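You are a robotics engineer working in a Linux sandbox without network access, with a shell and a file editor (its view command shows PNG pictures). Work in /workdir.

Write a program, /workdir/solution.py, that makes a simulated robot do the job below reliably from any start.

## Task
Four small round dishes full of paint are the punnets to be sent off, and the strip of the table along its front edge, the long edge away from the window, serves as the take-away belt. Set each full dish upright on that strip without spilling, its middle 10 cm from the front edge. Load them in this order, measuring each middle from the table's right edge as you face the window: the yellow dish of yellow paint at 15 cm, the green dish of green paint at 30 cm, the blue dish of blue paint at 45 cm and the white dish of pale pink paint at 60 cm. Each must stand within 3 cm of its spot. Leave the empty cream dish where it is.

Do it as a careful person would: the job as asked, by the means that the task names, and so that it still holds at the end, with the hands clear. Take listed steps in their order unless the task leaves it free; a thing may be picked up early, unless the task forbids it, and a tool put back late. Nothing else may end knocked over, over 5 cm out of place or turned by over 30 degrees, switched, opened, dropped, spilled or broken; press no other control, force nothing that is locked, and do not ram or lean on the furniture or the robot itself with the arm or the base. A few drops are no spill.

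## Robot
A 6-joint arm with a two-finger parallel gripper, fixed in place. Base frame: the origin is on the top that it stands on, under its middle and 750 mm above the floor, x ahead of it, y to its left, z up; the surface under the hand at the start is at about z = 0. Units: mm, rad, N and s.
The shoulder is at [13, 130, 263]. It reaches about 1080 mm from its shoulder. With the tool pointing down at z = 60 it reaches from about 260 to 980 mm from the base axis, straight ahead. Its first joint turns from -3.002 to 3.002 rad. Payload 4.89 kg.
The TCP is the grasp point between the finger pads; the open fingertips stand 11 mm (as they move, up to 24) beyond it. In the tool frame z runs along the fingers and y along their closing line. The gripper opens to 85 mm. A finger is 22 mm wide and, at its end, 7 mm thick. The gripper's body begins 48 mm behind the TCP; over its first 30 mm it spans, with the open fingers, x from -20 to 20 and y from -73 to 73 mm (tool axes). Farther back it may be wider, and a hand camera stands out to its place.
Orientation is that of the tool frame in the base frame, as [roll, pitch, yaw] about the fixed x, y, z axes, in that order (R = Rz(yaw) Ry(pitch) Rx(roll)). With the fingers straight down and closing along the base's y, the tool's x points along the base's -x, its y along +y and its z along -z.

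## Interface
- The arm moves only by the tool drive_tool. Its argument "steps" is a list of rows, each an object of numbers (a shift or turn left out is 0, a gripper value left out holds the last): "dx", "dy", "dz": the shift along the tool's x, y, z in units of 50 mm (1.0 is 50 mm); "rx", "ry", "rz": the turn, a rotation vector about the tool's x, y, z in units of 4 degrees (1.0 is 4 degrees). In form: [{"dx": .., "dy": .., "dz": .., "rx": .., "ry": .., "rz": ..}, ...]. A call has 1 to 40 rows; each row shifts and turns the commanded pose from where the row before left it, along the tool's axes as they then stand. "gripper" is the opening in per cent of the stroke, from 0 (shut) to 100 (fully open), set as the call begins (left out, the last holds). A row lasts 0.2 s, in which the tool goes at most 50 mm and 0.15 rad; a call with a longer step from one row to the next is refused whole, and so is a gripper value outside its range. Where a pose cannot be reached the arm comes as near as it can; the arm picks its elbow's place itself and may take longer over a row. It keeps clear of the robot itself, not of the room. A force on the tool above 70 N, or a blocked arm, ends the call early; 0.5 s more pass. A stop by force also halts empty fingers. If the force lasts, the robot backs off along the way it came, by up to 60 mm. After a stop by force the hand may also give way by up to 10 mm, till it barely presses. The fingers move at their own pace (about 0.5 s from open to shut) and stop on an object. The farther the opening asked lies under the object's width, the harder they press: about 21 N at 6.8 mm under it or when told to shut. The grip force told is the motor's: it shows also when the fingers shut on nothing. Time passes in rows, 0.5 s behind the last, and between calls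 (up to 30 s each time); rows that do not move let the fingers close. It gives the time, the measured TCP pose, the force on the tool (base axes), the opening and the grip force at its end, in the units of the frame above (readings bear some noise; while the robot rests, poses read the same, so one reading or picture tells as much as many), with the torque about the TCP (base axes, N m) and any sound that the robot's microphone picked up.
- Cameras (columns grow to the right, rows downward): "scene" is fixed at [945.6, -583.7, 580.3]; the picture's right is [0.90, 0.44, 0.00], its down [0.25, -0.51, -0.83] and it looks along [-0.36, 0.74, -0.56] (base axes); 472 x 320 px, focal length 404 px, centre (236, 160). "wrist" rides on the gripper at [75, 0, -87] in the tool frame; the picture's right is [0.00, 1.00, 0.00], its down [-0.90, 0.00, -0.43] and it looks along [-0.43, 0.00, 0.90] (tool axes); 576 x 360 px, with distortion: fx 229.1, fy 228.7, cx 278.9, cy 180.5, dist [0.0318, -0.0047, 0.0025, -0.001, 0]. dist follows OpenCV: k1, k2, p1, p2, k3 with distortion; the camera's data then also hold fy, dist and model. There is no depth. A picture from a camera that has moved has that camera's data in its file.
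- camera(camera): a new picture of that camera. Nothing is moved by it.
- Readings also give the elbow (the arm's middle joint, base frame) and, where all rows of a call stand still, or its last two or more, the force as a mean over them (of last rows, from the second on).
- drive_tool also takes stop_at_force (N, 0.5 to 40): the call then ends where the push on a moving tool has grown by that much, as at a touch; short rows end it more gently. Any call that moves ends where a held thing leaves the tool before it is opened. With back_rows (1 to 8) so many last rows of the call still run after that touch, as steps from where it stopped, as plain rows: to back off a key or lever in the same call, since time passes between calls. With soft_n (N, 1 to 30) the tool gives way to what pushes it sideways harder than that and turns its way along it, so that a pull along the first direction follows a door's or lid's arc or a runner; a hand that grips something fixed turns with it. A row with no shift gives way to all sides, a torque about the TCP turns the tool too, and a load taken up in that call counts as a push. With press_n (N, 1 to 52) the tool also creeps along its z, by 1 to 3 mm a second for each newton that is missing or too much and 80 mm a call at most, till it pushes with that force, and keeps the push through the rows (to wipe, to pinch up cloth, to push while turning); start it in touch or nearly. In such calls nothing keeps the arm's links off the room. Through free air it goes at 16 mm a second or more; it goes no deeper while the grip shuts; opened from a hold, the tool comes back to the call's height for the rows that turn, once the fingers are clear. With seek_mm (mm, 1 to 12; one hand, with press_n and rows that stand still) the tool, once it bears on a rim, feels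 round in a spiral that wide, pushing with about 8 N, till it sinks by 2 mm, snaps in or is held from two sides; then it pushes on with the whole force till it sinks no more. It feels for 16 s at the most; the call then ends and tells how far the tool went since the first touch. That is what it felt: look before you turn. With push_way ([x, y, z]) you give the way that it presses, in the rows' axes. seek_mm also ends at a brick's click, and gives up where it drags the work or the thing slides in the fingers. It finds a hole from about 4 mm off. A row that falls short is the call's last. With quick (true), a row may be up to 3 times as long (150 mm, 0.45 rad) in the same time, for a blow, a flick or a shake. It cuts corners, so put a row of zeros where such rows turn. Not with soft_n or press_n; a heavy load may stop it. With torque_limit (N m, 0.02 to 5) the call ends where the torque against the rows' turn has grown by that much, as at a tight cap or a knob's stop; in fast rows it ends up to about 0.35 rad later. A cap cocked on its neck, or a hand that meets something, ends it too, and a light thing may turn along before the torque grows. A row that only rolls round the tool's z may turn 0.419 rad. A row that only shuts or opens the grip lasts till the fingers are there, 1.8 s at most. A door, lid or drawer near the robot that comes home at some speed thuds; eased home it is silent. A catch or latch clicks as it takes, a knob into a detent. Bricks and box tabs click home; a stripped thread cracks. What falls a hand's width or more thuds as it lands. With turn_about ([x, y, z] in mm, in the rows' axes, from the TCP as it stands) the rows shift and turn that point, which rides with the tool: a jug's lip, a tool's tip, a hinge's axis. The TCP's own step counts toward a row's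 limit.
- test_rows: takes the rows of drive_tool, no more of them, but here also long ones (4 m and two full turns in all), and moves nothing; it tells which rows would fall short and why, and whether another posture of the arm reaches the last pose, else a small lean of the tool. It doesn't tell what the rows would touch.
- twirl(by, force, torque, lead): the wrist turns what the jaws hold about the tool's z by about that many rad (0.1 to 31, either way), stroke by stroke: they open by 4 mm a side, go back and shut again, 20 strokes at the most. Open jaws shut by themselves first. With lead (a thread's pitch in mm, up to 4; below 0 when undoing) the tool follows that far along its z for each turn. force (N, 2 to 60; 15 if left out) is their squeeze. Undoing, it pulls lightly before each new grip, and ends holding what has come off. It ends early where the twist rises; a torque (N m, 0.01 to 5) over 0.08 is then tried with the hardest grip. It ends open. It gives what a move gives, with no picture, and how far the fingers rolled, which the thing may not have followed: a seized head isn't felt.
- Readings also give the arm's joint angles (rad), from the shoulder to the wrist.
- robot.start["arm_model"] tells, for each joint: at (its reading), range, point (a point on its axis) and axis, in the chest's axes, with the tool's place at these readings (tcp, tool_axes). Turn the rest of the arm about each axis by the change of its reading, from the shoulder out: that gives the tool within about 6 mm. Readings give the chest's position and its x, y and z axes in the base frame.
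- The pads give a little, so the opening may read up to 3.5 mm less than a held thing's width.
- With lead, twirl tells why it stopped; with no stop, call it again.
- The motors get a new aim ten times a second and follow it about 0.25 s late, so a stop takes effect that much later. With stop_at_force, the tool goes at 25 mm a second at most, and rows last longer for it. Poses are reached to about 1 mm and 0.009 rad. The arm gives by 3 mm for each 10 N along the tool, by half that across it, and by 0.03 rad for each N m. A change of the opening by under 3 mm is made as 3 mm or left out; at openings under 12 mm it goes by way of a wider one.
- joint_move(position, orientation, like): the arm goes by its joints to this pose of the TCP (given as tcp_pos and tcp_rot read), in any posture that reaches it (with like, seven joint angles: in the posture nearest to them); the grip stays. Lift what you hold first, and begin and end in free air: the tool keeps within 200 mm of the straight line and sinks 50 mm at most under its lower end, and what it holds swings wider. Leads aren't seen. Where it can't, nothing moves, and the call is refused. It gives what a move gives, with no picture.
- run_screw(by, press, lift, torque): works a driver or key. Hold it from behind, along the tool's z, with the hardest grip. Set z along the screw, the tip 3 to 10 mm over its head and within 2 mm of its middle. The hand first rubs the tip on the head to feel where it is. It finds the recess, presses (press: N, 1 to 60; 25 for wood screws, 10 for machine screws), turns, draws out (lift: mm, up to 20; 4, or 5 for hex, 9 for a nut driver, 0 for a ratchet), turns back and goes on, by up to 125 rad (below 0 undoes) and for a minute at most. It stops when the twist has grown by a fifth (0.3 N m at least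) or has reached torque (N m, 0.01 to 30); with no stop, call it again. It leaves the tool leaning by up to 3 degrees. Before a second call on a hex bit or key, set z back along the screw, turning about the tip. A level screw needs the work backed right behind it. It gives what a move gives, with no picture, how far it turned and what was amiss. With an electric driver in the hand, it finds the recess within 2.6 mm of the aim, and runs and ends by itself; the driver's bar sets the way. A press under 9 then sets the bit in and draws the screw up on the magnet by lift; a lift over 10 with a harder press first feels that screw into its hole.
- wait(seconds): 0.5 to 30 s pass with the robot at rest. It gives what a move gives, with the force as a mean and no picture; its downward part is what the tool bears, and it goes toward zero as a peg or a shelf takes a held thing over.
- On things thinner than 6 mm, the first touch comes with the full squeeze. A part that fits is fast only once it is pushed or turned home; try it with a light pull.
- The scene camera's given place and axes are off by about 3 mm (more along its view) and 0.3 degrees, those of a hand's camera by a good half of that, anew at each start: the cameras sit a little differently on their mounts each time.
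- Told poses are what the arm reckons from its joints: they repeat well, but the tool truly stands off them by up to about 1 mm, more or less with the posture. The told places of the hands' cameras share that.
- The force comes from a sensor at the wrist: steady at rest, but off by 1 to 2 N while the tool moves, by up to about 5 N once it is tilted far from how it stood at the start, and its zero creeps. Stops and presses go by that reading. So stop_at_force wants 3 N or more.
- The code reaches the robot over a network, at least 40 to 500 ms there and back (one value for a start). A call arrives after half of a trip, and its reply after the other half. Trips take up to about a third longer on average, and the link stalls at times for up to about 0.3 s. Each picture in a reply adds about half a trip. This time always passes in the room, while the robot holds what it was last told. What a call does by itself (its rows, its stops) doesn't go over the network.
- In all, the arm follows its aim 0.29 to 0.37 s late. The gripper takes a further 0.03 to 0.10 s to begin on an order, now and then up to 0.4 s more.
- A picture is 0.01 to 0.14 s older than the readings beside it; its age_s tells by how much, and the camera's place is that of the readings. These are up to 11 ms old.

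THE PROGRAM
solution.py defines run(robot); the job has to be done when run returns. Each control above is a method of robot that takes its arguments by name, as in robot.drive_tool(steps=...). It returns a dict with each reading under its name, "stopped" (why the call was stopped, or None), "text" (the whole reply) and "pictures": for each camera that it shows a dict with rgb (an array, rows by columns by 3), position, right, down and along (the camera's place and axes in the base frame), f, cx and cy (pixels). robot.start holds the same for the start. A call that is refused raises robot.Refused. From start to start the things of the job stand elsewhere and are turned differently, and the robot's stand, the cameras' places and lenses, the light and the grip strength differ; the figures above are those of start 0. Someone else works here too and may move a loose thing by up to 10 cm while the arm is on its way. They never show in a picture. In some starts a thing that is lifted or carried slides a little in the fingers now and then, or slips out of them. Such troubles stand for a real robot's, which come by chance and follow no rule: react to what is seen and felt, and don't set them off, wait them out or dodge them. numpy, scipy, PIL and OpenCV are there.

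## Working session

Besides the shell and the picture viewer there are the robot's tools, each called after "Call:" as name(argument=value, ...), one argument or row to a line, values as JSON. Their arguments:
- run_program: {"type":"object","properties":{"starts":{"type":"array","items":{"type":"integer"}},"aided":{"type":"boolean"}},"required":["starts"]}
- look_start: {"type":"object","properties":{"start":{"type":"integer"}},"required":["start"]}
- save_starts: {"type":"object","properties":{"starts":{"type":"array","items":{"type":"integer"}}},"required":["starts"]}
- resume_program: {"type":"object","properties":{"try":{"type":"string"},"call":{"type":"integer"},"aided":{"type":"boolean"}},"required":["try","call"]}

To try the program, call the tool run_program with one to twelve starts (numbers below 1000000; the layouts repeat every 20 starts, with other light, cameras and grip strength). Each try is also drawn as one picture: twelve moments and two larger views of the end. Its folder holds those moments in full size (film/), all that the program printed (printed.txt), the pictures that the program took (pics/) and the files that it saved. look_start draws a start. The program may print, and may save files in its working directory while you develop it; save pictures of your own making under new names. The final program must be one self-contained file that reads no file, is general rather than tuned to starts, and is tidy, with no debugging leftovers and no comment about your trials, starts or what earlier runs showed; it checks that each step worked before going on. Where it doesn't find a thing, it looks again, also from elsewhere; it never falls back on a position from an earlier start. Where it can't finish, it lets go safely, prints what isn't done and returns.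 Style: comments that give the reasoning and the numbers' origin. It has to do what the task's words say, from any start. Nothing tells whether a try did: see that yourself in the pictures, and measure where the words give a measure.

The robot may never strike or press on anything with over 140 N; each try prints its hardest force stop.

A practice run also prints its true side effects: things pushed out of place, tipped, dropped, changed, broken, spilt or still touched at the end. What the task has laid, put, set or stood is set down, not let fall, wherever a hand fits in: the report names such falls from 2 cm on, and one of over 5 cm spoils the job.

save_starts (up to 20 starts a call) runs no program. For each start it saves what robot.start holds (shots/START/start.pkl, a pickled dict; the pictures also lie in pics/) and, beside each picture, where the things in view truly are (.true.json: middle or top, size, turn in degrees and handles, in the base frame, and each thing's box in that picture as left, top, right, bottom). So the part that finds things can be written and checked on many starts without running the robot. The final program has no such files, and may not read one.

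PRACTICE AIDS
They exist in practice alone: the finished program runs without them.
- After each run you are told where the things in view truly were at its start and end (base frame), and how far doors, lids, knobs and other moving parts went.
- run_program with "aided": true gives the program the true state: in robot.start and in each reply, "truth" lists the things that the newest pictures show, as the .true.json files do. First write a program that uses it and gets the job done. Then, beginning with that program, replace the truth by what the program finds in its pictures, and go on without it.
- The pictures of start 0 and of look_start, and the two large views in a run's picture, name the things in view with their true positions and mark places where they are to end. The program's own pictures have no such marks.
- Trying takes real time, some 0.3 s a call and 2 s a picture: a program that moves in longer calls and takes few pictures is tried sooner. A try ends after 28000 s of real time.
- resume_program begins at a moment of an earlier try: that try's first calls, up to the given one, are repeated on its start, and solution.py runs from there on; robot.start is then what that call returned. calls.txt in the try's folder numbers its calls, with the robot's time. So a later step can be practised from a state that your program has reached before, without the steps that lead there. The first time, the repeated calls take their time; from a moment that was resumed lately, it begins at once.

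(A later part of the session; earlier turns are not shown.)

Call:
run_program(
  starts=[1,2,3,4,7,10,14,15,18,26],
  aided=true,
)

```text
start 1: the program ran to its end; ended at 64 s after 49 calls; force stops 0; side effects: none; picture: runs/004_start1/film.png
truly, at the start (base frame, mm): mixing dish middle [641.0, 39.0, 15.0], turned -102.0 degrees; painting table top [350.0, 250.0, 0.0], turned 0.0 degrees; mixing dish middle [910.0, 50.0, 15.0], turned 0.0 degrees; mixing dish middle [769.0, 60.0, 15.0], turned -173.0 degrees; mixing dish middle [464.0, 32.0, 15.0], turned 175.0 degrees; round brush middle [563.0, 201.0, 10.0], turned 90.0 degrees; fine brush middle [585.0, 201.0, 9.0], turned 90.0 degrees; thick brush middle [607.0, 201.0, 11.0], turned 90.0 degrees; brush rest middle [585.0, 245.0, 8.0], turned 0.0 degrees; jar cap middle [344.0, 222.0, 33.0], turned -122.0 degrees; rinsing glass middle [565.0, 400.0, 46.0], turned 0.0 degrees; jar cap middle [326.0, 169.0, 33.0], turned 35.0 degrees; paint jar middle [344.0, 222.0, 18.0], turned -122.0 degrees; paint jar middle [326.0, 169.0, 18.0], turned 35.0 degrees; letter worksheet middle [341.0, 237.0, 0.0], its own corners [[193.0, 132.0, 0.0], [490.0, 132.0, 0.0], [490.0, 342.0, 0.0], [193.0, 342.0, 0.0]], 100% lying open; paint jar middle [266.0, 187.0, 18.0], turned 0.0 degrees
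truly, at the end (base frame, mm): 
2 -0.6] [0.23 0.02 0.01] None F [0.0, 0.0, 0.6] [-0.04, 0.04, 0.0] w 20.9 0.0 t 35.6 []
    first {'centre': [641.0, 39.0, 15.0], 'yaw': -102.0, 'tilt': 0, 'foot_top_z': [0.0, 30.0]}
go [596.  -11.  134.9] err [-0.5  0.8 -0.6] [ 0.34 -0.09  0.07] None F [0.1, -0.1, 0.2] [-0.02, 0.02, 0.02] w 20.9 0.0 t 37.1 []
    above {'centre': [641.0, 39.0, 15.0], 'yaw': -102.0, 'tilt': 0, 'foot_top_z': [0.0, 30.0]}
go [587.   39.   73.6] err [ 0.1  0.7 -0.7] [0.11 0.02 0.01] None F [-0.3, -0.1, 0.8] [-0.01, 0.0, 0.03] w 20.9 0.0 t 38.4 []
    hover {'centre': [641.0, 39.0, 15.0], 'yaw': -102.0, 'tilt': 0, 'foot_top_z': [0.0, 30.0]}
go [596.   39.   44.9] err [ 0.2  0.6 -0.7] [0.17 0.02 0.01] None F [-0.7, -0.2, 0.6] [0.0, -0.08, 0.03] w 20.9 0.0 t 40.7 []
[596.1, 39.6, 44.1] [-0.7, -0.3, 0.3] [-0.05, -0.01, 0.01] 5.2 40.0
go [596.   39.   55.9] err [-0.1  0.9 -0.9] [0.23 0.08 0.01] None F [-0.6, 0.0, -1.6] [-0.04, -0.01, -0.01] w 5.2 40.0 t 44.3 []
    up {'centre': [641.0, 40.0, 26.0], 'yaw': -101.0, 'tilt': 1, 'foot_top_z': [10.0, 42.0]}
go [596.   39.   44.9] err [-0.1  0.9 -0.7] [0.23 0.08 0.01] None F [-0.6, -0.5, -0.7] [0.04, 0.01, 0.04] w 5.2 39.9 t 46.4 []
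go [581.1  39.   92.7] err [ 0.1  0.7 -0.8] [0.23 0.08 0.01] None F [-0.4, 0.0, 0.2] [-0.02, -0.04, 0.0] w 20.9 0.1 t 49.9 []
    first {'centre': [464.0, 32.0, 15.0], 'yaw': 175.0, 'tilt': 0, 'foot_top_z': [0.0, 30.0]}
go [419.  -18.  134.9] err [-0.1  0.3 -1.7] [ 0.29 -0.09  0.07] None F [0.1, 0.0, 0.6] [-0.04, 0.04, 0.03] w 20.9 0.0 t 51.6 []
    above {'centre': [464.0, 32.0, 15.0], 'yaw': 175.0, 'tilt': 0, 'foot_top_z': [0.0, 30.0]}
go [410.   32.   73.6] err [ 2.1 -8.1  9.2] [0.11 0.13 0.01] None F [-0.1, -0.2, 0.6] [0.01, 0.03, 0.02] w 20.9 0.0 t 52.9 []
    hover {'centre': [464.0, 32.0, 15.0], 'yaw': 175.0, 'tilt': 0, 'foot_top_z': [0.0, 30.0]}
go [419.   32.   44.9] err [ 1.8 -8.4  9.2] [0.17 0.13 0.13] None F [-0.9, 0.0, 0.5] [-0.04, -0.1, 0.01] w 20.9 0.0 t 55.1 []
[420.8, 23.6, 54.0] [-0.9, -0.1, 0.5] [-0.02, -0.09, 0.02] 0.0 33.9
go [419.   32.   55.9] err [ 1.8 -8.5  9.7] [0.17 0.13 0.13] None F [-0.4, 0.0, 0.8] [-0.04, -0.03, 0.02] w 0.0 33.7 t 58.8 []
    up {'centre': [466.0, 32.0, 15.0], 'yaw': 175.0, 'tilt': 0, 'foot_top_z': [0.0, 30.0]}
go [419.   32.   44.9] err [ 1.6 -8.5  9.7] [0.17 0.13 0.13] None F [-0.1, -0.7, 0.8] [0.04, 0.01, 0.03] w 0.0 34.0 t 60.9 []
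go [404.1  32.   92.7] err [  7.2  -8.1 -10.1] [0.17 0.13 0.01] None F [-0.6, -0.2, 0.2] [0.02, -0.07, 0.0] w 20.9 0.1 t 63.9 []

start 2: the program crashed; ended at 50 s after 40 calls; force stops 0; side effects: none; picture: runs/004_start2/film.png
truly, at the start (base frame, mm): mixing dish middle [633.0, 42.0, 15.0], turned -94.0 degrees; painting table top [350.0, 250.0, 0.0], turned 0.0 degrees; mixing dish middle [877.0, 59.0, 15.0], turned 69.0 degrees; mixing dish middle [750.0, 50.0, 15.0], turned 0.0 degrees; mixing dish middle [429.0, 24.0, 15.0], turned -42.0 degrees; fine brush middle [585.0, 201.0, 9.0], turned 90.0 degrees; round brush middle [563.0, 201.0, 10.0], turned 90.0 degrees; thick brush middle [607.0, 201.0, 11.0], turned 90.0 degrees; brush rest middle [585.0, 245.0, 8.0], turned 0.0 degrees; jar cap middle [326.0, 169.0, 33.0], turned 35.0 degrees; paint jar middle [326.0, 169.0, 18.0], turned 35.0 degrees; jar cap middle [344.0, 222.0, 33.0], turned -122.0 degrees; paint jar middle [344.0, 222.0, 18.0], turned -122.0 degrees
truly, at the end (base frame, mm): 
.0, 'tilt': 1, 'foot_top_z': [11.0, 42.0]}
go [705.   50.   44.9] err [ 0.3 -0.1 -0.8] [ 0.11  0.02 -0.22] None F [0.0, 0.2, -0.4] [-0.02, 0.04, 0.0] w 5.2 31.1 t 31.0 []
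go [690.1  50.   92.7] err [ 0.2 -0.4 -1.1] [ 0.11  0.02 -0.22] None F [-0.2, 0.1, -0.5] [0.0, -0.02, 0.01] w 20.8 0.0 t 34.3 []
    first {'centre': [633.0, 42.0, 15.0], 'yaw': -94.0, 'tilt': 0, 'foot_top_z': [0.0, 30.0]}
go [588.   -8.  134.9] err [ 0.8  0.1 -0.8] [ 0.11 -0.21 -0.22] None F [0.1, 0.2, -0.5] [0.0, -0.01, 0.02] w 20.8 0.1 t 35.8 []
    above {'centre': [633.0, 42.0, 15.0], 'yaw': -94.0, 'tilt': 0, 'foot_top_z': [0.0, 30.0]}
go [579.   42.   73.6] err [ 1.  -0.2 -1.2] [-0.11  0.02 -0.22] None F [-0.6, -0.4, -0.1] [0.08, -0.08, 0.04] w 20.8 0.0 t 37.0 []
    hover {'centre': [633.0, 42.0, 15.0], 'yaw': -94.0, 'tilt': 0, 'foot_top_z': [0.0, 30.0]}
go [588.   42.   44.9] err [ 0.3 -0.5 -1.1] [ 0.11  0.02 -0.16] None F [-0.2, 0.1, 0.3] [0.0, 0.0, 0.04] w 20.8 0.0 t 39.2 []
[588.1, 41.5, 43.7] [-0.7, 0.1, 0.7] [-0.02, 0.03, 0.03] 4.8 30.3
go [588.   42.   55.9] err [ 0.2 -0.6 -1. ] [ 0.11  0.08 -0.22] None F [-0.2, 0.1, -1.7] [0.02, 0.04, 0.01] w 4.8 30.5 t 42.7 []
    up {'centre': [632.0, 41.0, 27.0], 'yaw': -95.0, 'tilt': 1, 'foot_top_z': [10.0, 43.0]}
go [588.   42.   44.9] err [ 0.3 -0.4 -1.3] [ 0.    0.08 -0.22] None F [-0.2, -0.2, -0.2] [0.03, 0.04, 0.03] w 4.8 30.7 t 44.7 []
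go [573.1  42.   92.7] err [ 0.7 -0.1 -1.7] [ 0.    0.08 -0.22] None F [-0.3, 0.5, -0.8] [-0.04, -0.06, 0.0] w 20.8 0.1 t 48.0 []
    first {'centre': [429.0, 24.0, 15.0], 'yaw': -42.0, 'tilt': 0, 'foot_top_z': [0.0, 30.0]}
go [384.  -26.  134.9] err [ 8.6  3.2 -3.2] [ 0.11 -0.09 -0.22] None F [0.0, 0.4, -0.5] [-0.02, 0.0, 0.01] w 20.8 0.0 t 49.9 []
Traceback (most recent call last):
  File "solution.py", line 53, in run
    a.go(gp(c)+[0,-50,90],R); r=snap('above'); t=dish(r,c); show('above',t); c=np.array(t['centre'][:2])
                                                 ~~~~^^^^^
  File "solution.py", line 36, in dish
    def dish(r,near): return min(dishes(r),key=lambda t:np.hypot(t['centre'][0]-near[0],t['centre'][1]-near[1]))
                             ~~~^^^^^^^^^^^^^^^^^^^^^^^^^^^^^^^^^^^^^^^^^^^^^^^^^^^^^^^^^^^^^^^^^^^^^^^^^^^^^^^^
ValueError: min() iterable argument is empty

start 3: the program crashed; ended at 50 s after 40 calls; force stops 0; side effects: none; picture: runs/004_start3/film.png
truly, at the start (base frame, mm): mixing dish middle [679.0, 38.0, 15.0], turned -4.0 degrees; mixing dish middle [960.0, 50.0, 15.0], turned 0.0 degrees; mixing dish middle [800.0, 50.0, 15.0], turned 0.0 degrees; mixing dish middle [472.0, 82.0, 15.0], turned -3.0 degrees; round brush middle [613.0, 201.0, 10.0], turned 90.0 degrees; fine brush middle [635.0, 201.0, 9.0], turned 90.0 degrees; thick brush middle [657.0, 201.0, 11.0], turned 90.0 degrees; brush rest middle [635.0, 245.0, 8.0], turned 0.0 degrees; jar cap middle [376.0, 169.0, 33.0], turned 35.0 degrees; jar cap middle [394.0, 222.0, 33.0], turned -122.0 degrees; paint jar middle [376.0, 169.0, 18.0], turned 35.0 degrees; paint jar middle [394.0, 222.0, 18.0], turned -122.0 degrees; letter worksheet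 middle [391.0, 237.0, 0.0], its own corners [[243.0, 132.0, 0.0], [540.0, 132.0, 0.0], [540.0, 342.0, 0.0], [243.0, 342.0, 0.0]], 100% lying open; rinsing glass middle [615.0, 400.0, 46.0], turned 0.0 degrees; paint jar middle [316.0, 187.0, 18.0], turned 0.0 degrees; paint jar middle [315.0, 220.0, 18.0], turned 0.0 degrees
truly, at the end (base frame, mm): 
 0.0, 'tilt': 1, 'foot_top_z': [11.0, 43.0]}
go [755.   50.   44.9] err [ 0.1  0.5 -0.4] [-0.    0.13  0.01] None F [0.4, 0.4, -0.1] [-0.03, 0.15, -0.01] w 5.2 40.6 t 31.2 []
go [740.1  50.   92.7] err [ 0.3  0.7 -1.1] [-0.    0.13  0.01] None F [0.2, 0.4, 1.1] [-0.02, 0.05, -0.06] w 20.8 0.1 t 34.5 []
    first {'centre': [679.0, 38.0, 15.0], 'yaw': -4.0, 'tilt': 0, 'foot_top_z': [0.0, 30.0]}
go [634.  -12.  134.9] err [-0.2  0.  -1.1] [ 0.   -0.32  0.01] None F [0.6, 0.5, 1.3] [-0.03, 0.13, -0.03] w 20.8 0.1 t 36.0 []
    above {'centre': [679.0, 38.0, 15.0], 'yaw': -4.0, 'tilt': 0, 'foot_top_z': [0.0, 30.0]}
go [625.   38.   73.6] err [-0.2  0.3 -1.8] [-0.17 -0.09 -0.05] None F [0.2, 0.5, 1.5] [-0.07, 0.1, -0.02] w 20.8 0.0 t 37.2 []
    hover {'centre': [679.0, 38.0, 15.0], 'yaw': -4.0, 'tilt': 0, 'foot_top_z': [0.0, 30.0]}
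go [634.   38.   44.9] err [ 0.4  0.6 -0.8] [ 0.   -0.09  0.01] None F [0.6, 0.4, 1.4] [-0.06, 0.14, -0.01] w 20.8 0.2 t 39.4 []
[634.3, 38.5, 44.2] [0.2, 0.2, 1.1] [-0.03, 0.14, -0.03] 5.2 40.5
go [634.   38.   55.9] err [-0.1  0.7 -0.6] [-0.    0.02  0.01] None F [0.3, 0.8, -0.9] [-0.08, 0.09, -0.03] w 5.2 40.2 t 42.9 []
    up {'centre': [678.0, 39.0, 26.0], 'yaw': -3.0, 'tilt': 1, 'foot_top_z': [11.0, 42.0]}
go [634.   38.   44.9] err [ 0.1  0.7 -0.6] [ 0.   -0.09  0.01] None F [0.8, 0.7, 1.2] [-0.09, 0.07, -0.03] w 5.2 40.7 t 44.9 []
go [619.1  38.   92.7] err [ 0.3 -0.3 -1.6] [ 0.   -0.09  0.01] None F [0.2, 0.4, 1.4] [-0.05, 0.11, -0.03] w 20.8 0.0 t 48.2 []
    first {'centre': [472.0, 82.0, 15.0], 'yaw': -3.0, 'tilt': 0, 'foot_top_z': [0.0, 30.0]}
go [427.   32.  134.9] err [ 0.   0.5 -1.7] [ 0.   -0.38  0.01] None F [0.9, 0.9, 1.7] [-0.08, 0.19, -0.04] w 20.8 0.1 t 49.9 []
Traceback (most recent call last):
  File "solution.py", line 53, in run
    a.go(gp(c)+[0,-50,90],R); r=snap('above'); t=dish(r,c); show('above',t); c=np.array(t['centre'][:2])
                                                 ~~~~^^^^^
  File "solution.py", line 36, in dish
    def dish(r,near): return min(dishes(r),key=lambda t:np.hypot(t['centre'][0]-near[0],t['centre'][1]-near[1]))
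                             ~~~^^^^^^^^^^^^^^^^^^^^^^^^^^^^^^^^^^^^^^^^^^^^^^^^^^^^^^^^^^^^^^^^^^^^^^^^^^^^^^^^
ValueError: min() iterable argument is empty

start 4: the program ran to its end; ended at 70 s after 49 calls; force stops 0; side effects: none; picture: runs/004_start4/film.png
truly, at the start (base frame, mm): mixing dish middle [643.0, 31.0, 15.0], turned 88.0 degrees; painting table top [400.0, 250.0, 0.0], turned 0.0 degrees; mixing dish middle [948.0, 50.0, 15.0], turned 91.0 degrees; mixing dish middle [821.0, 50.0, 15.0], turned -26.0 degrees; mixing dish middle [526.0, 16.0, 15.0], turned 124.0 degrees; paint jar middle [313.0, 289.0, 18.0], turned 0.0 degrees; jar cap middle [394.0, 222.0, 33.0], turned -122.0 degrees; rinsing glass middle [615.0, 400.0, 46.0], turned 0.0 degrees; paint jar middle [394.0, 222.0, 18.0], turned -122.0 degrees; letter worksheet middle [391.0, 237.0, 0.0], its own corners [[243.0, 132.0, 0.0], [540.0, 132.0, 0.0], [540.0, 342.0, 0.0], [243.0, 342.0, 0.0]], 100% lying open; paint jar middle [314.0, 253.0, 18.0], turned 0.0 degrees; paint jar middle [315.0, 220.0, 18.0], turned 0.0 degrees; jar cap middle [376.0, 169.0, 33.0], turned 35.0 degrees; paint jar middle [376.0, 169.0, 18.0], turned 35.0 degrees; paint jar middle [316.0, 187.0, 18.0], turned 0.0 degrees; jar cap middle [206.0, 307.0, 6.0], turned -20.0 degrees
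truly, at the end (base frame, mm): 
.8  1.  -1.2] [0.11 0.19 0.13] None F [-0.1, -0.3, 0.7] [0.05, 0.04, 0.01] w 20.7 0.0 t 39.2 []
    first {'centre': [643.0, 31.0, 15.0], 'yaw': 88.0, 'tilt': 0, 'foot_top_z': [0.0, 30.0]}
go [598.  -19.  134.9] err [ 1.   0.7 -1. ] [ 0.11 -0.21  0.18] None F [-0.3, 0.6, 0.3] [-0.06, 0.0, -0.01] w 20.7 0.1 t 41.0 []
    above {'centre': [643.0, 31.0, 15.0], 'yaw': 88.0, 'tilt': 0, 'foot_top_z': [0.0, 30.0]}
go [589.   31.   73.6] err [ 0.7  0.6 -1. ] [ 0.   -0.04  0.13] None F [0.0, 0.2, 1.3] [-0.01, 0.07, 0.04] w 20.7 0.1 t 42.5 []
    hover {'centre': [643.0, 31.0, 15.0], 'yaw': 88.0, 'tilt': 0, 'foot_top_z': [0.0, 30.0]}
go [598.   31.   44.9] err [ 0.6  0.8 -1. ] [ 0.11 -0.04  0.13] None F [-0.6, 0.3, 0.9] [-0.04, -0.01, 0.03] w 20.7 0.1 t 45.0 []
[598.5, 31.7, 43.8] [-0.8, -0.1, 1.1] [-0.05, 0.01, 0.02] 3.9 23.3
go [598.   31.   55.9] err [ 0.4  1.  -1. ] [0.11 0.08 0.07] None F [-0.6, 0.8, -1.2] [-0.1, 0.02, -0.03] w 3.9 23.7 t 48.9 []
    up {'centre': [642.0, 32.0, 26.0], 'yaw': 89.0, 'tilt': 1, 'foot_top_z': [11.0, 42.0]}
go [598.   31.   44.9] err [ 0.5  0.2 -0.8] [0.11 0.08 0.07] None F [-0.1, 0.2, 0.6] [-0.03, 0.13, 0.03] w 3.9 23.9 t 51.1 []
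go [583.1  31.   92.7] err [ 0.6  0.4 -2. ] [0.11 0.02 0.07] None F [0.0, 0.4, 0.5] [-0.04, 0.05, -0.01] w 20.7 0.0 t 54.8 []
    first {'centre': [526.0, 16.0, 15.0], 'yaw': 124.0, 'tilt': 0, 'foot_top_z': [0.0, 30.0]}
go [481.  -34.  134.9] err [ 1.2  0.7 -1.3] [ 0.11 -0.04  0.18] None F [0.1, 0.9, 0.8] [-0.11, 0.1, -0.01] w 20.7 0.0 t 56.5 []
    above {'centre': [526.0, 16.0, 15.0], 'yaw': 124.0, 'tilt': 0, 'foot_top_z': [0.0, 30.0]}
go [472.   16.   73.6] err [ 1.3  1.  -1.3] [-0.    0.08  0.13] None F [0.0, 0.5, 1.3] [-0.05, 0.07, 0.02] w 20.7 0.0 t 58.0 []
    hover {'centre': [526.0, 16.0, 15.0], 'yaw': 124.0, 'tilt': 0, 'foot_top_z': [0.0, 30.0]}
go [481.   16.   44.9] err [ 1.   0.5 -1.8] [0.11 0.08 0.13] None F [-0.4, 0.1, 1.1] [0.0, 0.02, 0.04] w 20.7 0.1 t 60.4 []
[482.0, 16.6, 42.9] [-0.9, 0.9, 1.3] [-0.04, 0.05, 0.03] 5.3 24.8
go [481.   16.   55.9] err [ 0.7  0.9 -1.9] [0.11 0.19 0.13] None F [0.1, 0.7, -1.0] [-0.08, 0.12, 0.0] w 5.3 25.0 t 64.3 []
    up {'centre': [526.0, 17.0, 27.0], 'yaw': 126.0, 'tilt': 1, 'foot_top_z': [11.0, 43.0]}
go [481.   16.   44.9] err [ 1.   0.8 -1.8] [-0.    0.19  0.13] None F [-0.3, 0.1, -0.3] [0.0, 0.08, 0.04] w 5.3 25.4 t 66.6 []
go [466.1  16.   92.7] err [ 1.   0.9 -1.9] [-0.    0.08  0.13] None F [-0.1, 0.0, -0.1] [0.01, 0.0, 0.02] w 20.7 0.0 t 70.2 []

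start 7: the program ran to its end; ended at 76 s after 49 calls; force stops 0; side effects: none; picture: runs/004_start7/film.png
truly, at the start (base frame, mm): mixing dish middle [679.0, 38.0, 15.0], turned 78.0 degrees; painting table top [450.0, 250.0, 0.0], turned 0.0 degrees; mixing dish middle [956.0, 62.0, 15.0], turned 178.0 degrees; mixing dish middle [850.0, 50.0, 15.0], turned 0.0 degrees; mixing dish middle [568.0, 33.0, 15.0], turned 81.0 degrees; round brush middle [663.0, 201.0, 10.0], turned 90.0 degrees; fine brush middle [685.0, 201.0, 9.0], turned 90.0 degrees; thick brush middle [707.0, 201.0, 11.0], turned 90.0 degrees; brush rest middle [685.0, 245.0, 8.0], turned 0.0 degrees; jar cap middle [426.0, 169.0, 33.0], turned 35.0 degrees; jar cap middle [444.0, 222.0, 33.0], turned -122.0 degrees; paint jar middle [426.0, 169.0, 18.0], turned 35.0 degrees; paint jar middle [444.0, 222.0, 18.0], turned -122.0 degrees; letter worksheet middle [441.0, 237.0, 0.0], its own corners [[293.0, 132.0, 0.0], [590.0, 132.0, 0.0], [590.0, 342.0, 0.0], [293.0, 342.0, 0.0]], 100% lying open; paint jar middle [366.0, 187.0, 18.0], turned 0.0 degrees; paint jar middle [365.0, 220.0, 18.0], turned 0.0 degrees
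truly, at the end (base frame, mm): 
1  0.9 -0.8] [0.11 0.02 0.07] None F [-0.9, 0.0, 0.3] [0.0, -0.1, -0.01] w 20.7 0.1 t 41.9 []
    first {'centre': [679.0, 38.0, 15.0], 'yaw': 78.0, 'tilt': 0, 'foot_top_z': [0.0, 30.0]}
go [634.  -12.  134.9] err [-0.8  1.1 -0.4] [ 0.11 -0.09  0.07] None F [-0.6, 0.2, 0.4] [-0.02, -0.07, -0.02] w 20.7 0.0 t 43.8 []
    above {'centre': [679.0, 38.0, 15.0], 'yaw': 78.0, 'tilt': 0, 'foot_top_z': [0.0, 30.0]}
go [625.   38.   73.6] err [-0.   0.8 -0.3] [-0.    0.02  0.01] None F [-0.8, -0.7, 0.4] [0.11, -0.09, 0.04] w 20.7 0.0 t 45.6 []
    hover {'centre': [679.0, 38.0, 15.0], 'yaw': 78.0, 'tilt': 0, 'foot_top_z': [0.0, 30.0]}
go [634.   38.   44.9] err [ 0.3  0.5 -0.2] [0.11 0.02 0.07] None F [-1.0, -1.0, 0.5] [0.14, -0.12, 0.05] w 20.7 0.1 t 48.3 []
[634.2, 38.5, 44.6] [-0.9, -1.0, 0.5] [0.14, -0.1, 0.06] 5.3 36.3
go [634.   38.   55.9] err [-0.2  0.3 -0.6] [0.11 0.08 0.13] None F [-1.1, -0.8, -1.4] [0.11, -0.1, 0.02] w 5.3 36.3 t 52.4 []
    up {'centre': [678.0, 38.0, 26.0], 'yaw': 78.0, 'tilt': 1, 'foot_top_z': [10.0, 42.0]}
go [634.   38.   44.9] err [ 0.   0.5 -0.3] [0.11 0.08 0.13] None F [-0.5, -0.4, -1.0] [0.03, -0.02, 0.03] w 5.3 36.4 t 55.0 []
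go [619.1  38.   92.7] err [-0.7  0.7 -1.3] [0.11 0.08 0.13] None F [-0.5, -0.6, 0.2] [0.1, -0.07, 0.02] w 20.7 0.0 t 58.9 []
    first {'centre': [568.0, 33.0, 15.0], 'yaw': 81.0, 'tilt': 0, 'foot_top_z': [0.0, 30.0]}
go [523.  -17.  134.9] err [-0.4  1.5 -0.8] [0.11 0.02 0.13] None F [-0.8, -0.4, 0.4] [0.06, -0.1, 0.03] w 20.7 0.1 t 60.5 []
    above {'centre': [568.0, 33.0, 15.0], 'yaw': 81.0, 'tilt': 0, 'foot_top_z': [0.0, 30.0]}
go [514.   33.   73.6] err [-0.2  1.3 -0.6] [-0.    0.13  0.01] None F [-1.1, -0.4, 0.8] [0.06, -0.14, 0.03] w 20.7 0.2 t 62.2 []
    hover {'centre': [568.0, 33.0, 15.0], 'yaw': 81.0, 'tilt': 0, 'foot_top_z': [0.0, 30.0]}
go [523.   33.   44.9] err [-0.1  0.5 -0.9] [0.11 0.13 0.07] None F [-0.4, -0.9, 0.4] [0.11, -0.04, 0.05] w 20.7 0.0 t 65.0 []
[522.8, 33.5, 44.0] [-0.4, -1.0, 1.1] [0.13, -0.04, 0.06] 5.3 36.1
go [523.   33.   55.9] err [-0.5  0.4 -0.8] [0.11 0.19 0.07] None F [-0.4, -0.5, -1.5] [0.08, -0.01, 0.03] w 5.3 36.1 t 69.1 []
    up {'centre': [567.0, 33.0, 27.0], 'yaw': 80.0, 'tilt': 1, 'foot_top_z': [11.0, 43.0]}
go [523.   33.   44.9] err [ 0.6  0.9 -0.8] [0.11 0.19 0.07] None F [-0.1, -0.6, -0.7] [0.07, 0.06, 0.03] w 5.3 35.4 t 71.6 []
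go [508.1  33.   92.7] err [ 0.1  0.7 -1.7] [0.11 0.19 0.07] None F [-1.0, -0.2, 0.4] [0.03, -0.12, 0.0] w 20.7 0.2 t 75.5 []

start 10: the program crashed; ended at 49 s after 40 calls; force stops 0; side effects: none; picture: runs/004_start10/film.png
truly, at the start (base frame, mm): mixing dish middle [700.0, 21.0, 15.0], turned 3.0 degrees; painting table top [400.0, 250.0, 0.0], turned 0.0 degrees; mixing dish middle [960.0, 50.0, 15.0], turned 0.0 degrees; mixing dish middle [842.0, 61.0, 15.0], turned -82.0 degrees; mixing dish middle [475.0, 29.0, 15.0], turned -151.0 degrees
truly, at the end (base frame, mm): 
: -83.0, 'tilt': 1, 'foot_top_z': [11.0, 42.0]}
go [797.   61.   44.9] err [ 0.3 -0.9 -0.9] [-0.11 -0.09 -0.1 ] None F [1.2, 0.0, -2.2] [-0.01, 0.18, 0.04] w 4.8 37.5 t 30.4 []
go [782.1  61.   92.7] err [ 0.8 -0.5 -1.4] [-0.11 -0.04 -0.1 ] None F [1.0, -0.2, -1.1] [0.02, 0.09, 0.03] w 20.8 0.1 t 33.7 []
    first {'centre': [700.0, 21.0, 15.0], 'yaw': 3.0, 'tilt': 0, 'foot_top_z': [0.0, 30.0]}
go [655.  -29.  134.9] err [ 0.   0.  -1.3] [ 0.   -0.21  0.01] None F [1.3, 0.4, -1.0] [-0.06, 0.15, 0.02] w 20.8 0.0 t 35.4 []
    above {'centre': [700.0, 21.0, 15.0], 'yaw': 3.0, 'tilt': 0, 'foot_top_z': [0.0, 30.0]}
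go [646.   21.   73.6] err [-0.  -0.1 -1.5] [-0.17 -0.09 -0.1 ] None F [1.1, -0.4, -0.5] [0.03, 0.12, 0.06] w 20.8 0.1 t 36.5 []
    hover {'centre': [700.0, 21.0, 15.0], 'yaw': 3.0, 'tilt': 0, 'foot_top_z': [0.0, 30.0]}
go [655.   21.   44.9] err [ 0.1 -0.5 -1.4] [-0.11 -0.09 -0.1 ] None F [1.4, -0.4, -0.5] [0.04, 0.17, 0.06] w 20.8 0.1 t 38.7 []
[655.0, 20.5, 43.5] [1.5, -0.2, -0.4] [0.02, 0.22, 0.06] 5.2 38.4
go [655.   21.   55.9] err [-0.1 -0.3 -1.6] [-0.11  0.02 -0.1 ] None F [1.1, -0.6, -2.7] [0.06, 0.15, 0.05] w 5.2 38.3 t 42.2 []
    up {'centre': [699.0, 20.0, 26.0], 'yaw': 2.0, 'tilt': 1, 'foot_top_z': [10.0, 42.0]}
go [655.   21.   44.9] err [ 0.6  0.  -1.5] [-0.11  0.02 -0.1 ] None F [1.4, 0.0, -1.7] [-0.02, 0.22, 0.05] w 5.2 38.6 t 44.2 []
go [640.1  21.   92.7] err [-0.1 -0.3 -2. ] [-0.11  0.02 -0.1 ] None F [1.0, 0.1, -0.7] [-0.02, 0.11, 0.02] w 20.8 0.1 t 47.5 []
    first {'centre': [475.0, 29.0, 15.0], 'yaw': -151.0, 'tilt': 0, 'foot_top_z': [0.0, 30.0]}
go [430.  -21.  134.9] err [-0.1  0.2 -1.8] [-0.11 -0.21 -0.05] None F [1.8, 0.5, -0.9] [-0.08, 0.21, 0.03] w 20.8 0.1 t 49.4 []
Traceback (most recent call last):
  File "solution.py", line 53, in run
    a.go(gp(c)+[0,-50,90],R); r=snap('above'); t=dish(r,c); show('above',t); c=np.array(t['centre'][:2])
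                                                 ~~~~^^^^^
  File "solution.py", line 36, in dish
    def dish(r,near): return min(dishes(r),key=lambda t:np.hypot(t['centre'][0]-near[0],t['centre'][1]-near[1]))
                             ~~~^^^^^^^^^^^^^^^^^^^^^^^^^^^^^^^^^^^^^^^^^^^^^^^^^^^^^^^^^^^^^^^^^^^^^^^^^^^^^^^^
ValueError: min() iterable argument is empty

start 14: the program ran to its end; ended at 78 s after 49 calls; force stops 0; side effects: none; picture: runs/004_start14/film.png
truly, at the start (base frame, mm): mixing dish middle [690.0, 40.0, 15.0], turned 0.0 degrees; mixing dish middle [989.0, 49.0, 15.0], turned -80.0 degrees; mixing dish middle [850.0, 50.0, 15.0], turned 0.0 degrees; mixing dish middle [512.0, 24.0, 15.0], turned -22.0 degrees
truly, at the end (base frame, mm): mixing dish middle [690.0, 40.0, 15.0], turned 0.0 degrees; mixing dish middle [989.0, 49.0, 15.0], turned -81.0 degrees; mixing dish middle [850.0, 50.0, 15.0], turned 0.0 degrees; mixing dish middle [512.0, 24.0, 15.0], turned -22.0 degrees; letter worksheet middle [441.0, 237.0, 0.0], its own corners [[293.0, 132.0, 0.0], [590.0, 132.0, 0.0], [590.0, 342.0, 0.0], [293.0, 342.0, 0.0]], 100% lying open; round brush middle [663.0, 201.0, 10.0], turned 90.0 degrees; fine brush middle [685.0, 201.0, 9.0], turned 90.0 degrees; thick brush middle [707.0, 201.0, 11.0], turned 90.0 degrees; brush rest middle [685.0, 245.0, 8.0], turned 0.0 degrees
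.8] [-0.11 -0.04 -0.1 ] None F [0.0, 0.2, 0.7] [-0.04, 0.06, 0.0] w 20.9 0.0 t 42.9 []
    first {'centre': [690.0, 40.0, 15.0], 'yaw': 0.0, 'tilt': 0, 'foot_top_z': [0.0, 30.0]}
go [645.  -10.  134.9] err [ 0.4  0.4 -1.4] [-0.   -0.21 -0.1 ] None F [-0.5, -0.2, 1.1] [0.02, 0.0, 0.02] w 20.9 0.0 t 44.9 []
    above {'centre': [690.0, 40.0, 15.0], 'yaw': 0.0, 'tilt': 0, 'foot_top_z': [0.0, 30.0]}
go [636.   40.   73.6] err [ 0.8  0.3 -1.1] [-0.17  0.02 -0.1 ] None F [-0.1, -0.4, 1.7] [0.07, 0.07, 0.03] w 20.9 0.1 t 46.7 []
    hover {'centre': [690.0, 40.0, 15.0], 'yaw': 0.0, 'tilt': 0, 'foot_top_z': [0.0, 30.0]}
go [645.   40.   44.9] err [-0.1 -0.1 -1.4] [-0.11  0.02 -0.1 ] None F [0.0, 0.0, 0.9] [-0.02, 0.06, 0.02] w 20.9 0.1 t 49.6 []
[644.8, 39.9, 43.7] [0.0, 0.2, 1.1] [-0.06, 0.1, 0.0] 5.3 42.2
go [645.   40.   55.9] err [-0.1  0.1 -0.8] [-0.11  0.08 -0.1 ] None F [0.4, 1.0, -0.1] [-0.13, 0.18, -0.04] w 5.3 42.4 t 53.8 []
    up {'centre': [690.0, 40.0, 27.0], 'yaw': 0.0, 'tilt': 1, 'foot_top_z': [11.0, 42.0]}
go [645.   40.   44.9] err [ 0.4  0.  -0.9] [-0.11  0.08 -0.1 ] None F [-0.2, 0.3, 0.4] [-0.04, 0.12, 0.01] w 5.3 42.2 t 56.4 []
go [630.1  40.   92.7] err [ 0.4  0.2 -1.8] [-0.11  0.08 -0.1 ] None F [0.3, -0.5, 0.6] [0.06, 0.09, 0.01] w 20.9 0.1 t 60.4 []
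    first {'centre': [512.0, 24.0, 15.0], 'yaw': -22.0, 'tilt': 0, 'foot_top_z': [0.0, 30.0]}
go [467.  -26.  134.9] err [ 0.5  0.7 -1.8] [-0.   -0.09 -0.1 ] None F [0.5, 0.9, -0.2] [-0.13, 0.08, -0.03] w 20.9 0.0 t 62.3 []
    above {'centre': [512.0, 24.0, 15.0], 'yaw': -22.0, 'tilt': 0, 'foot_top_z': [0.0, 30.0]}
go [458.   24.   73.6] err [ 0.5  0.8 -1.2] [-0.23  0.08 -0.1 ] None F [0.4, 0.0, 1.1] [0.0, 0.08, 0.02] w 20.9 0.0 t 64.1 []
    hover {'centre': [512.0, 24.0, 15.0], 'yaw': -22.0, 'tilt': 0, 'foot_top_z': [0.0, 30.0]}
go [467.   24.   44.9] err [ 0.3  0.  -1.1] [-0.11  0.08 -0.1 ] None F [-0.3, 0.2, 0.8] [-0.01, 0.0, 0.02] w 20.9 0.1 t 67.0 []
[467.2, 24.0, 43.8] [-0.5, -0.1, 1.0] [0.02, 0.06, 0.03] 5.3 41.8
go [467.   24.   55.9] err [ 0.1  0.  -1.6] [-0.11  0.19 -0.1 ] None F [0.7, -0.3, -1.5] [0.06, 0.15, 0.01] w 5.3 41.8 t 71.1 []
    up {'centre': [512.0, 24.0, 26.0], 'yaw': -22.0, 'tilt': 1, 'foot_top_z': [10.0, 42.0]}
go [467.   24.   44.9] err [ 0.3  0.  -1.1] [-0.11  0.19 -0.1 ] None F [-0.4, -0.9, -0.6] [0.13, 0.05, 0.07] w 5.3 41.9 t 73.8 []
go [452.1  24.   92.7] err [ 0.6  0.4 -1.9] [ 0.    0.02 -0.1 ] None F [0.4, 0.5, 0.1] [-0.06, 0.05, -0.04] w 20.9 0.0 t 77.7 []

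start 15: the program crashed; ended at 55 s after 40 calls; force stops 0; side effects: none; picture: runs/004_start15/film.png
truly, at the start (base frame, mm): mixing dish middle [713.0, 21.0, 15.0], turned -75.0 degrees; mixing dish middle [1010.0, 50.0, 15.0], turned 0.0 degrees; mixing dish middle [850.0, 50.0, 15.0], turned 0.0 degrees; mixing dish middle [519.0, 50.0, 15.0], turned -96.0 degrees; jar cap middle [426.0, 169.0, 33.0], turned 35.0 degrees; round brush middle [663.0, 201.0, 10.0], turned 90.0 degrees; fine brush middle [685.0, 201.0, 9.0], turned 90.0 degrees; thick brush middle [707.0, 201.0, 11.0], turned 90.0 degrees; paint jar middle [426.0, 169.0, 18.0], turned 35.0 degrees; jar cap middle [444.0, 222.0, 33.0], turned -122.0 degrees; brush rest middle [685.0, 245.0, 8.0], turned 0.0 degrees; paint jar middle [444.0, 222.0, 18.0], turned -122.0 degrees; letter worksheet middle [441.0, 237.0, 0.0], its own corners [[293.0, 132.0, 0.0], [590.0, 132.0, 0.0], [590.0, 342.0, 0.0], [293.0, 342.0, 0.0]], 100% lying open; paint jar middle [366.0, 187.0, 18.0], turned 0.0 degrees; paint jar middle [365.0, 220.0, 18.0], turned 0.0 degrees; paint jar middle [364.0, 253.0, 18.0], turned 0.0 degrees
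truly, at the end (base frame, mm): 
tilt': 0, 'foot_top_z': [11.0, 42.0]}
go [805.   50.   44.9] err [ 0.7  0.3 -0.9] [ 0.11 -0.21  0.07] None F [-0.4, -0.8, -1.5] [0.1, 0.0, 0.04] w 5.2 21.2 t 33.9 []
go [790.1  50.   92.7] err [ 1.   0.4 -0.7] [ 0.11 -0.21  0.07] None F [-0.2, -0.6, 0.5] [0.09, 0.01, 0.03] w 20.8 0.0 t 37.6 []
    first {'centre': [713.0, 21.0, 15.0], 'yaw': -75.0, 'tilt': 0, 'foot_top_z': [0.0, 30.0]}
go [668.  -29.  134.9] err [ 0.4  0.1 -0.8] [ 0.12 -0.38  0.13] None F [-0.3, -1.1, 0.6] [0.13, 0.02, 0.03] w 20.8 0.1 t 39.2 []
    above {'centre': [713.0, 21.0, 15.0], 'yaw': -75.0, 'tilt': 0, 'foot_top_z': [0.0, 30.0]}
go [659.   21.   73.6] err [ 1.1  0.9 -1.5] [ 0.   -0.21  0.07] None F [-0.4, -1.4, 0.8] [0.18, -0.02, 0.08] w 20.8 0.1 t 40.6 []
    hover {'centre': [713.0, 21.0, 15.0], 'yaw': -75.0, 'tilt': 0, 'foot_top_z': [0.0, 30.0]}
go [668.   21.   44.9] err [ 0.9  0.7 -1. ] [ 0.11 -0.21  0.07] None F [-0.2, -0.2, 0.9] [0.01, 0.01, 0.01] w 20.8 0.1 t 43.0 []
[668.8, 21.7, 43.8] [-0.7, -0.6, 1.0] [0.05, 0.02, 0.02] 5.2 21.3
go [668.   21.   55.9] err [ 0.7  0.9 -1.1] [ 0.11 -0.09  0.07] None F [-0.3, -0.3, -1.7] [0.04, 0.01, 0.0] w 5.2 21.8 t 46.7 []
    up {'centre': [713.0, 22.0, 27.0], 'yaw': -74.0, 'tilt': 1, 'foot_top_z': [11.0, 42.0]}
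go [668.   21.   44.9] err [ 0.9  0.7 -1. ] [ 0.11 -0.09  0.07] None F [-0.8, -0.4, -0.8] [0.04, -0.01, 0.03] w 5.2 21.5 t 48.9 []
go [653.1  21.   92.7] err [ 0.6  0.7 -1.3] [ 0.11 -0.09  0.07] None F [-0.7, 0.1, -0.1] [-0.02, -0.09, -0.02] w 20.8 0.1 t 52.5 []
    first {'centre': [519.0, 50.0, 15.0], 'yaw': -96.0, 'tilt': 0, 'foot_top_z': [0.0, 30.0]}
go [474.    0.  134.9] err [ 0.6  1.  -2.1] [ 0.11 -0.32  0.07] None F [0.3, -0.8, 0.2] [0.1, 0.07, 0.03] w 20.8 0.0 t 54.3 []
Traceback (most recent call last):
  File "solution.py", line 53, in run
    a.go(gp(c)+[0,-50,90],R); r=snap('above'); t=dish(r,c); show('above',t); c=np.array(t['centre'][:2])
                                                 ~~~~^^^^^
  File "solution.py", line 36, in dish
    def dish(r,near): return min(dishes(r),key=lambda t:np.hypot(t['centre'][0]-near[0],t['centre'][1]-near[1]))
                             ~~~^^^^^^^^^^^^^^^^^^^^^^^^^^^^^^^^^^^^^^^^^^^^^^^^^^^^^^^^^^^^^^^^^^^^^^^^^^^^^^^^
ValueError: min() iterable argument is empty

start 18: the program ran to its end; ended at 86 s after 49 calls; force stops 0; side effects: none; picture: runs/004_start18/film.png
truly, at the start (base frame, mm): mixing dish middle [619.0, 46.0, 15.0], turned -169.0 degrees; mixing dish middle [910.0, 50.0, 15.0], turned 0.0 degrees; mixing dish middle [810.0, 62.0, 15.0], turned -89.0 degrees; mixing dish middle [503.0, 23.0, 15.0], turned -101.0 degrees; jar cap middle [326.0, 169.0, 33.0], turned 35.0 degrees; paint jar middle [326.0, 169.0, 18.0], turned 35.0 degrees
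truly, at the end (base frame, mm): mixing dish middle [618.0, 46.0, 15.0], turned -168.0 degrees; mixing dish middle [910.0, 51.0, 15.0], turned 1.0 degrees; mixing dish middle [803.0, 64.0, 15.0], turned -85.0 degrees; mixing dish middle [503.0, 23.0, 15.0], turned -101.0 degrees; round brush middle [563.0, 201.0, 10.0], turned 90.0 degrees; fine brush middle [585.0, 201.0, 9.0], turned 90.0 degrees; letter worksheet middle [341.0, 237.0, 0.0], its own corners [[193.0, 132.0, 0.0], [490.0, 132.0, 0.0], [490.0, 342.0, 0.0], [193.0, 342.0, 0.0]], 100% lying open; thick brush middle [607.0, 201.0, 11.0], turned 90.0 degrees; brush rest middle [585.0, 245.0, 8.0], turned 0.0 degrees
 0.1  0.7 -0.7] [0.11 0.08 0.13] None F [0.8, -0.7, 1.2] [0.08, 0.14, 0.06] w 20.8 0.2 t 47.4 []
    first {'centre': [619.0, 46.0, 15.0], 'yaw': -169.0, 'tilt': 0, 'foot_top_z': [0.0, 30.0]}
go [574.   -4.  134.9] err [ 0.5  0.8 -0.6] [ 0.17 -0.09  0.13] None F [1.5, -0.3, 1.1] [0.05, 0.25, 0.03] w 20.8 0.1 t 49.6 []
    above {'centre': [619.0, 46.0, 15.0], 'yaw': -169.0, 'tilt': 0, 'foot_top_z': [0.0, 30.0]}
go [565.   46.   73.6] err [ 0.5  0.6 -0.7] [-0.    0.08  0.01] None F [0.4, -0.1, 1.9] [0.04, 0.11, 0.04] w 20.8 0.0 t 51.8 []
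    hover {'centre': [619.0, 46.0, 15.0], 'yaw': -169.0, 'tilt': 0, 'foot_top_z': [0.0, 30.0]}
go [574.   46.   44.9] err [ 0.2  0.4 -1. ] [0.11 0.08 0.13] None F [1.4, 0.2, 1.6] [-0.02, 0.24, 0.04] w 20.8 0.1 t 55.0 []
[574.1, 46.5, 44.3] [1.2, -0.5, 2.1] [0.01, 0.24, 0.04] 3.8 23.9
go [574.   46.   55.9] err [-0.1  0.2 -0.7] [0.11 0.19 0.13] None F [0.8, -0.1, 0.2] [0.01, 0.21, 0.01] w 3.8 23.7 t 59.4 []
    up {'centre': [618.0, 47.0, 26.0], 'yaw': -168.0, 'tilt': 1, 'foot_top_z': [11.0, 42.0]}
go [574.   46.   44.9] err [ 0.1  0.3 -0.7] [0.11 0.19 0.13] None F [0.9, 0.2, -0.2] [-0.02, 0.21, 0.02] w 3.8 23.9 t 62.5 []
go [559.1  46.   92.7] err [ 0.3  0.7 -1. ] [0.11 0.19 0.13] None F [1.3, 0.3, 0.9] [-0.03, 0.2, 0.01] w 20.8 0.0 t 66.7 []
    first {'centre': [503.0, 23.0, 15.0], 'yaw': -101.0, 'tilt': 0, 'foot_top_z': [0.0, 30.0]}
go [458.  -27.  134.9] err [ 0.2  0.3 -1.9] [0.23 0.08 0.07] None F [0.9, -0.3, 1.4] [0.06, 0.18, 0.04] w 20.8 0.1 t 68.7 []
    above {'centre': [503.0, 23.0, 15.0], 'yaw': -101.0, 'tilt': 0, 'foot_top_z': [0.0, 30.0]}
go [449.   23.   73.6] err [ 0.6  0.  -0.7] [-0.    0.19  0.01] None F [1.1, -0.2, 1.4] [0.04, 0.19, 0.04] w 20.8 0.1 t 70.9 []
    hover {'centre': [503.0, 23.0, 15.0], 'yaw': -101.0, 'tilt': 0, 'foot_top_z': [0.0, 30.0]}
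go [458.   23.   44.9] err [ 0.9  0.7 -0.8] [0.11 0.19 0.13] None F [0.2, -0.2, 1.9] [0.03, 0.09, 0.04] w 20.8 0.1 t 74.1 []
[458.7, 23.7, 44.0] [-0.1, -0.2, 1.9] [-0.01, 0.15, 0.03] 5.1 25.5
go [458.   23.   55.9] err [ 0.7  0.6 -1.2] [0.11 0.31 0.13] None F [0.9, 0.2, 0.1] [-0.04, 0.22, 0.02] w 5.1 25.1 t 78.5 []
    up {'centre': [503.0, 23.0, 26.0], 'yaw': -101.0, 'tilt': 1, 'foot_top_z': [10.0, 41.0]}
go [458.   23.   44.9] err [ 0.7  0.5 -1.2] [ 0.11 -0.09  0.13] None F [0.9, 0.4, 2.0] [-0.03, 0.32, 0.03] w 5.1 25.2 t 81.5 []
go [443.1  23.   92.7] err [ 0.   0.6 -1.5] [ 0.11 -0.09  0.13] None F [1.3, -0.1, 1.3] [0.03, 0.22, 0.02] w 20.8 0.0 t 85.7 []

start 26: the program ran to its end; ended at 67 s after 49 calls; force stops 0; side effects: none; picture: runs/004_start26/film.png
truly, at the start (base frame, mm): mixing dish middle [595.0, 23.0, 15.0], turned -73.0 degrees; painting table top [350.0, 250.0, 0.0], turned 0.0 degrees; mixing dish middle [910.0, 50.0, 15.0], turned 0.0 degrees; mixing dish middle [768.0, 61.0, 15.0], turned 3.0 degrees; mixing dish middle [486.0, 59.0, 15.0], turned -1.0 degrees; fine brush middle [585.0, 201.0, 9.0], turned 90.0 degrees; round brush middle [563.0, 201.0, 10.0], turned 90.0 degrees; thick brush middle [607.0, 201.0, 11.0], turned 90.0 degrees; brush rest middle [585.0, 245.0, 8.0], turned 0.0 degrees; jar cap middle [326.0, 169.0, 33.0], turned 35.0 degrees; jar cap middle [344.0, 222.0, 33.0], turned -122.0 degrees; paint jar middle [326.0, 169.0, 18.0], turned 35.0 degrees; paint jar middle [344.0, 222.0, 18.0], turned -122.0 degrees; letter worksheet middle [341.0, 237.0, 0.0], its own corners [[193.0, 132.0, 0.0], [490.0, 132.0, 0.0], [490.0, 342.0, 0.0], [193.0, 342.0, 0.0]], 100% lying open; shape worksheet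 middle [850.0, 225.0, 0.0], its own corners [[705.0, 115.0, 0.0], [1002.0, 125.0, 0.0], [995.0, 335.0, 0.0], [698.0, 325.0, 0.0]], 100% lying open; rinsing glass middle [565.0, 400.0, 46.0], turned 0.0 degrees
truly, at the end (base frame, mm): mixing dish middle [595.0, 22.0, 15.0], turned -74.0 degrees; painting table top [350.0, 250.0, 0.0], turned 0.0 degrees; mixing dish middle [910.0, 50.0, 15.0], turned 0.0 degrees; mixing dish middle [768.0, 61.0, 15.0], turned 3.0 degrees; mixing dish middle [486.0, 59.0, 15.0], turned 0.0 degrees; jar cap middle [326.0, 169.0, 33.0], turned 35.0 degrees; paint jar middle [326.0, 169.0, 18.0], turned 35.0 degrees; jar cap middle [344.0, 222.0, 33.0], turned -122.0 degrees; paint jar middle [344.0, 222.0, 18.0], turned -122.0 degrees; letter worksheet middle [341.0, 237.0, 0.0], its own corners [[193.0, 132.0, 0.0], [490.0, 132.0, 0.0], [490.0, 342.0, 0.0], [193.0, 342.0, 0.0]], 100% lying open; paint jar middle [266.0, 187.0, 18.0], turned 0.0 degrees; round brush middle [563.0, 201.0, 10.0], turned 90.0 degrees; fine brush middle [585.0, 201.0, 9.0], turned 90.0 degrees; paint jar middle [265.0, 220.0, 18.0], turned 0.0 degrees; thick brush middle [607.0, 201.0, 11.0], turned 90.0 degrees; brush rest middle [585.0, 245.0, 8.0], turned 0.0 degrees
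0.11  0.02  0.01] None F [0.7, -0.1, -0.4] [0.01, 0.09, 0.03] w 20.9 0.1 t 37.0 []
    first {'centre': [595.0, 23.0, 15.0], 'yaw': -73.0, 'tilt': 0, 'foot_top_z': [0.0, 30.0]}
go [550.  -27.  134.9] err [ 0.7  0.3 -1.1] [ 0.   -0.09  0.01] None F [0.7, -0.6, 0.5] [0.09, 0.15, 0.07] w 20.9 0.1 t 38.7 []
    above {'centre': [595.0, 23.0, 15.0], 'yaw': -73.0, 'tilt': 0, 'foot_top_z': [0.0, 30.0]}
go [541.   23.   73.6] err [ 0.6  0.6 -1.1] [-0.23  0.02 -0.1 ] None F [0.4, -0.4, 0.4] [0.06, 0.06, 0.07] w 20.9 0.1 t 40.1 []
    hover {'centre': [595.0, 23.0, 15.0], 'yaw': -73.0, 'tilt': 0, 'foot_top_z': [0.0, 30.0]}
go [550.   23.   44.9] err [ 0.7  0.2 -1. ] [-0.11  0.02  0.01] None F [0.1, 0.2, -0.3] [-0.02, -0.01, 0.04] w 20.9 0.1 t 42.4 []
[550.6, 23.2, 43.7] [-0.2, 0.7, -0.1] [-0.06, 0.07, 0.02] 5.3 30.7
go [550.   23.   55.9] err [ 0.1 -0.1 -0.9] [-0.11  0.13  0.01] None F [0.0, 0.4, -2.0] [-0.05, 0.04, 0.0] w 5.3 31.0 t 46.2 []
    up {'centre': [595.0, 22.0, 27.0], 'yaw': -74.0, 'tilt': 1, 'foot_top_z': [11.0, 42.0]}
go [550.   23.   44.9] err [ 0.3  0.  -0.8] [-0.11  0.13  0.01] None F [0.5, -0.3, -1.3] [0.05, 0.13, 0.06] w 5.3 30.4 t 48.4 []
go [535.1  23.   92.7] err [-0.1  0.2 -1.2] [-0.11  0.13  0.01] None F [0.4, -0.4, -0.2] [0.05, 0.05, 0.03] w 20.9 0.1 t 52.0 []
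    first {'centre': [486.0, 59.0, 15.0], 'yaw': -1.0, 'tilt': 0, 'foot_top_z': [0.0, 30.0]}
go [441.    9.  134.9] err [-0.2  0.4 -1.5] [ 0.    0.02 -0.1 ] None F [0.8, 0.3, -0.4] [-0.04, 0.1, 0.02] w 20.9 0.1 t 53.4 []
    above {'centre': [486.0, 59.0, 15.0], 'yaw': -1.0, 'tilt': 0, 'foot_top_z': [0.0, 30.0]}
go [432.   59.   73.6] err [-0.2  0.6 -1.6] [-0.23  0.13 -0.1 ] None F [0.1, 0.0, 0.0] [0.0, 0.01, 0.02] w 20.9 0.0 t 54.7 []
    hover {'centre': [486.0, 59.0, 15.0], 'yaw': -1.0, 'tilt': 0, 'foot_top_z': [0.0, 30.0]}
go [441.   59.   44.9] err [ 0.5  0.6 -1.6] [-0.11  0.13  0.01] None F [0.6, 0.1, 0.2] [-0.01, 0.09, 0.02] w 20.9 0.0 t 57.1 []
[441.4, 59.6, 43.3] [-0.2, 0.2, 0.2] [-0.04, 0.11, 0.01] 5.3 31.1
go [441.   59.   55.9] err [-0.2  0.4 -1.2] [-0.11  0.19  0.01] None F [0.2, -0.1, -1.8] [0.01, 0.05, 0.02] w 5.3 31.2 t 60.9 []
    up {'centre': [485.0, 59.0, 27.0], 'yaw': 0.0, 'tilt': 1, 'foot_top_z': [11.0, 42.0]}
go [441.   59.   44.9] err [-0.1  0.3 -1.5] [ 0.   -0.21  0.01] None F [0.2, -0.2, -1.5] [0.01, 0.07, 0.05] w 5.3 31.2 t 63.0 []
go [426.1  59.   92.7] err [ 0.   0.2 -2. ] [ 0.   -0.21  0.01] None F [0.4, -0.1, -0.7] [0.02, 0.03, 0.02] w 20.9 0.1 t 67.0 []
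```

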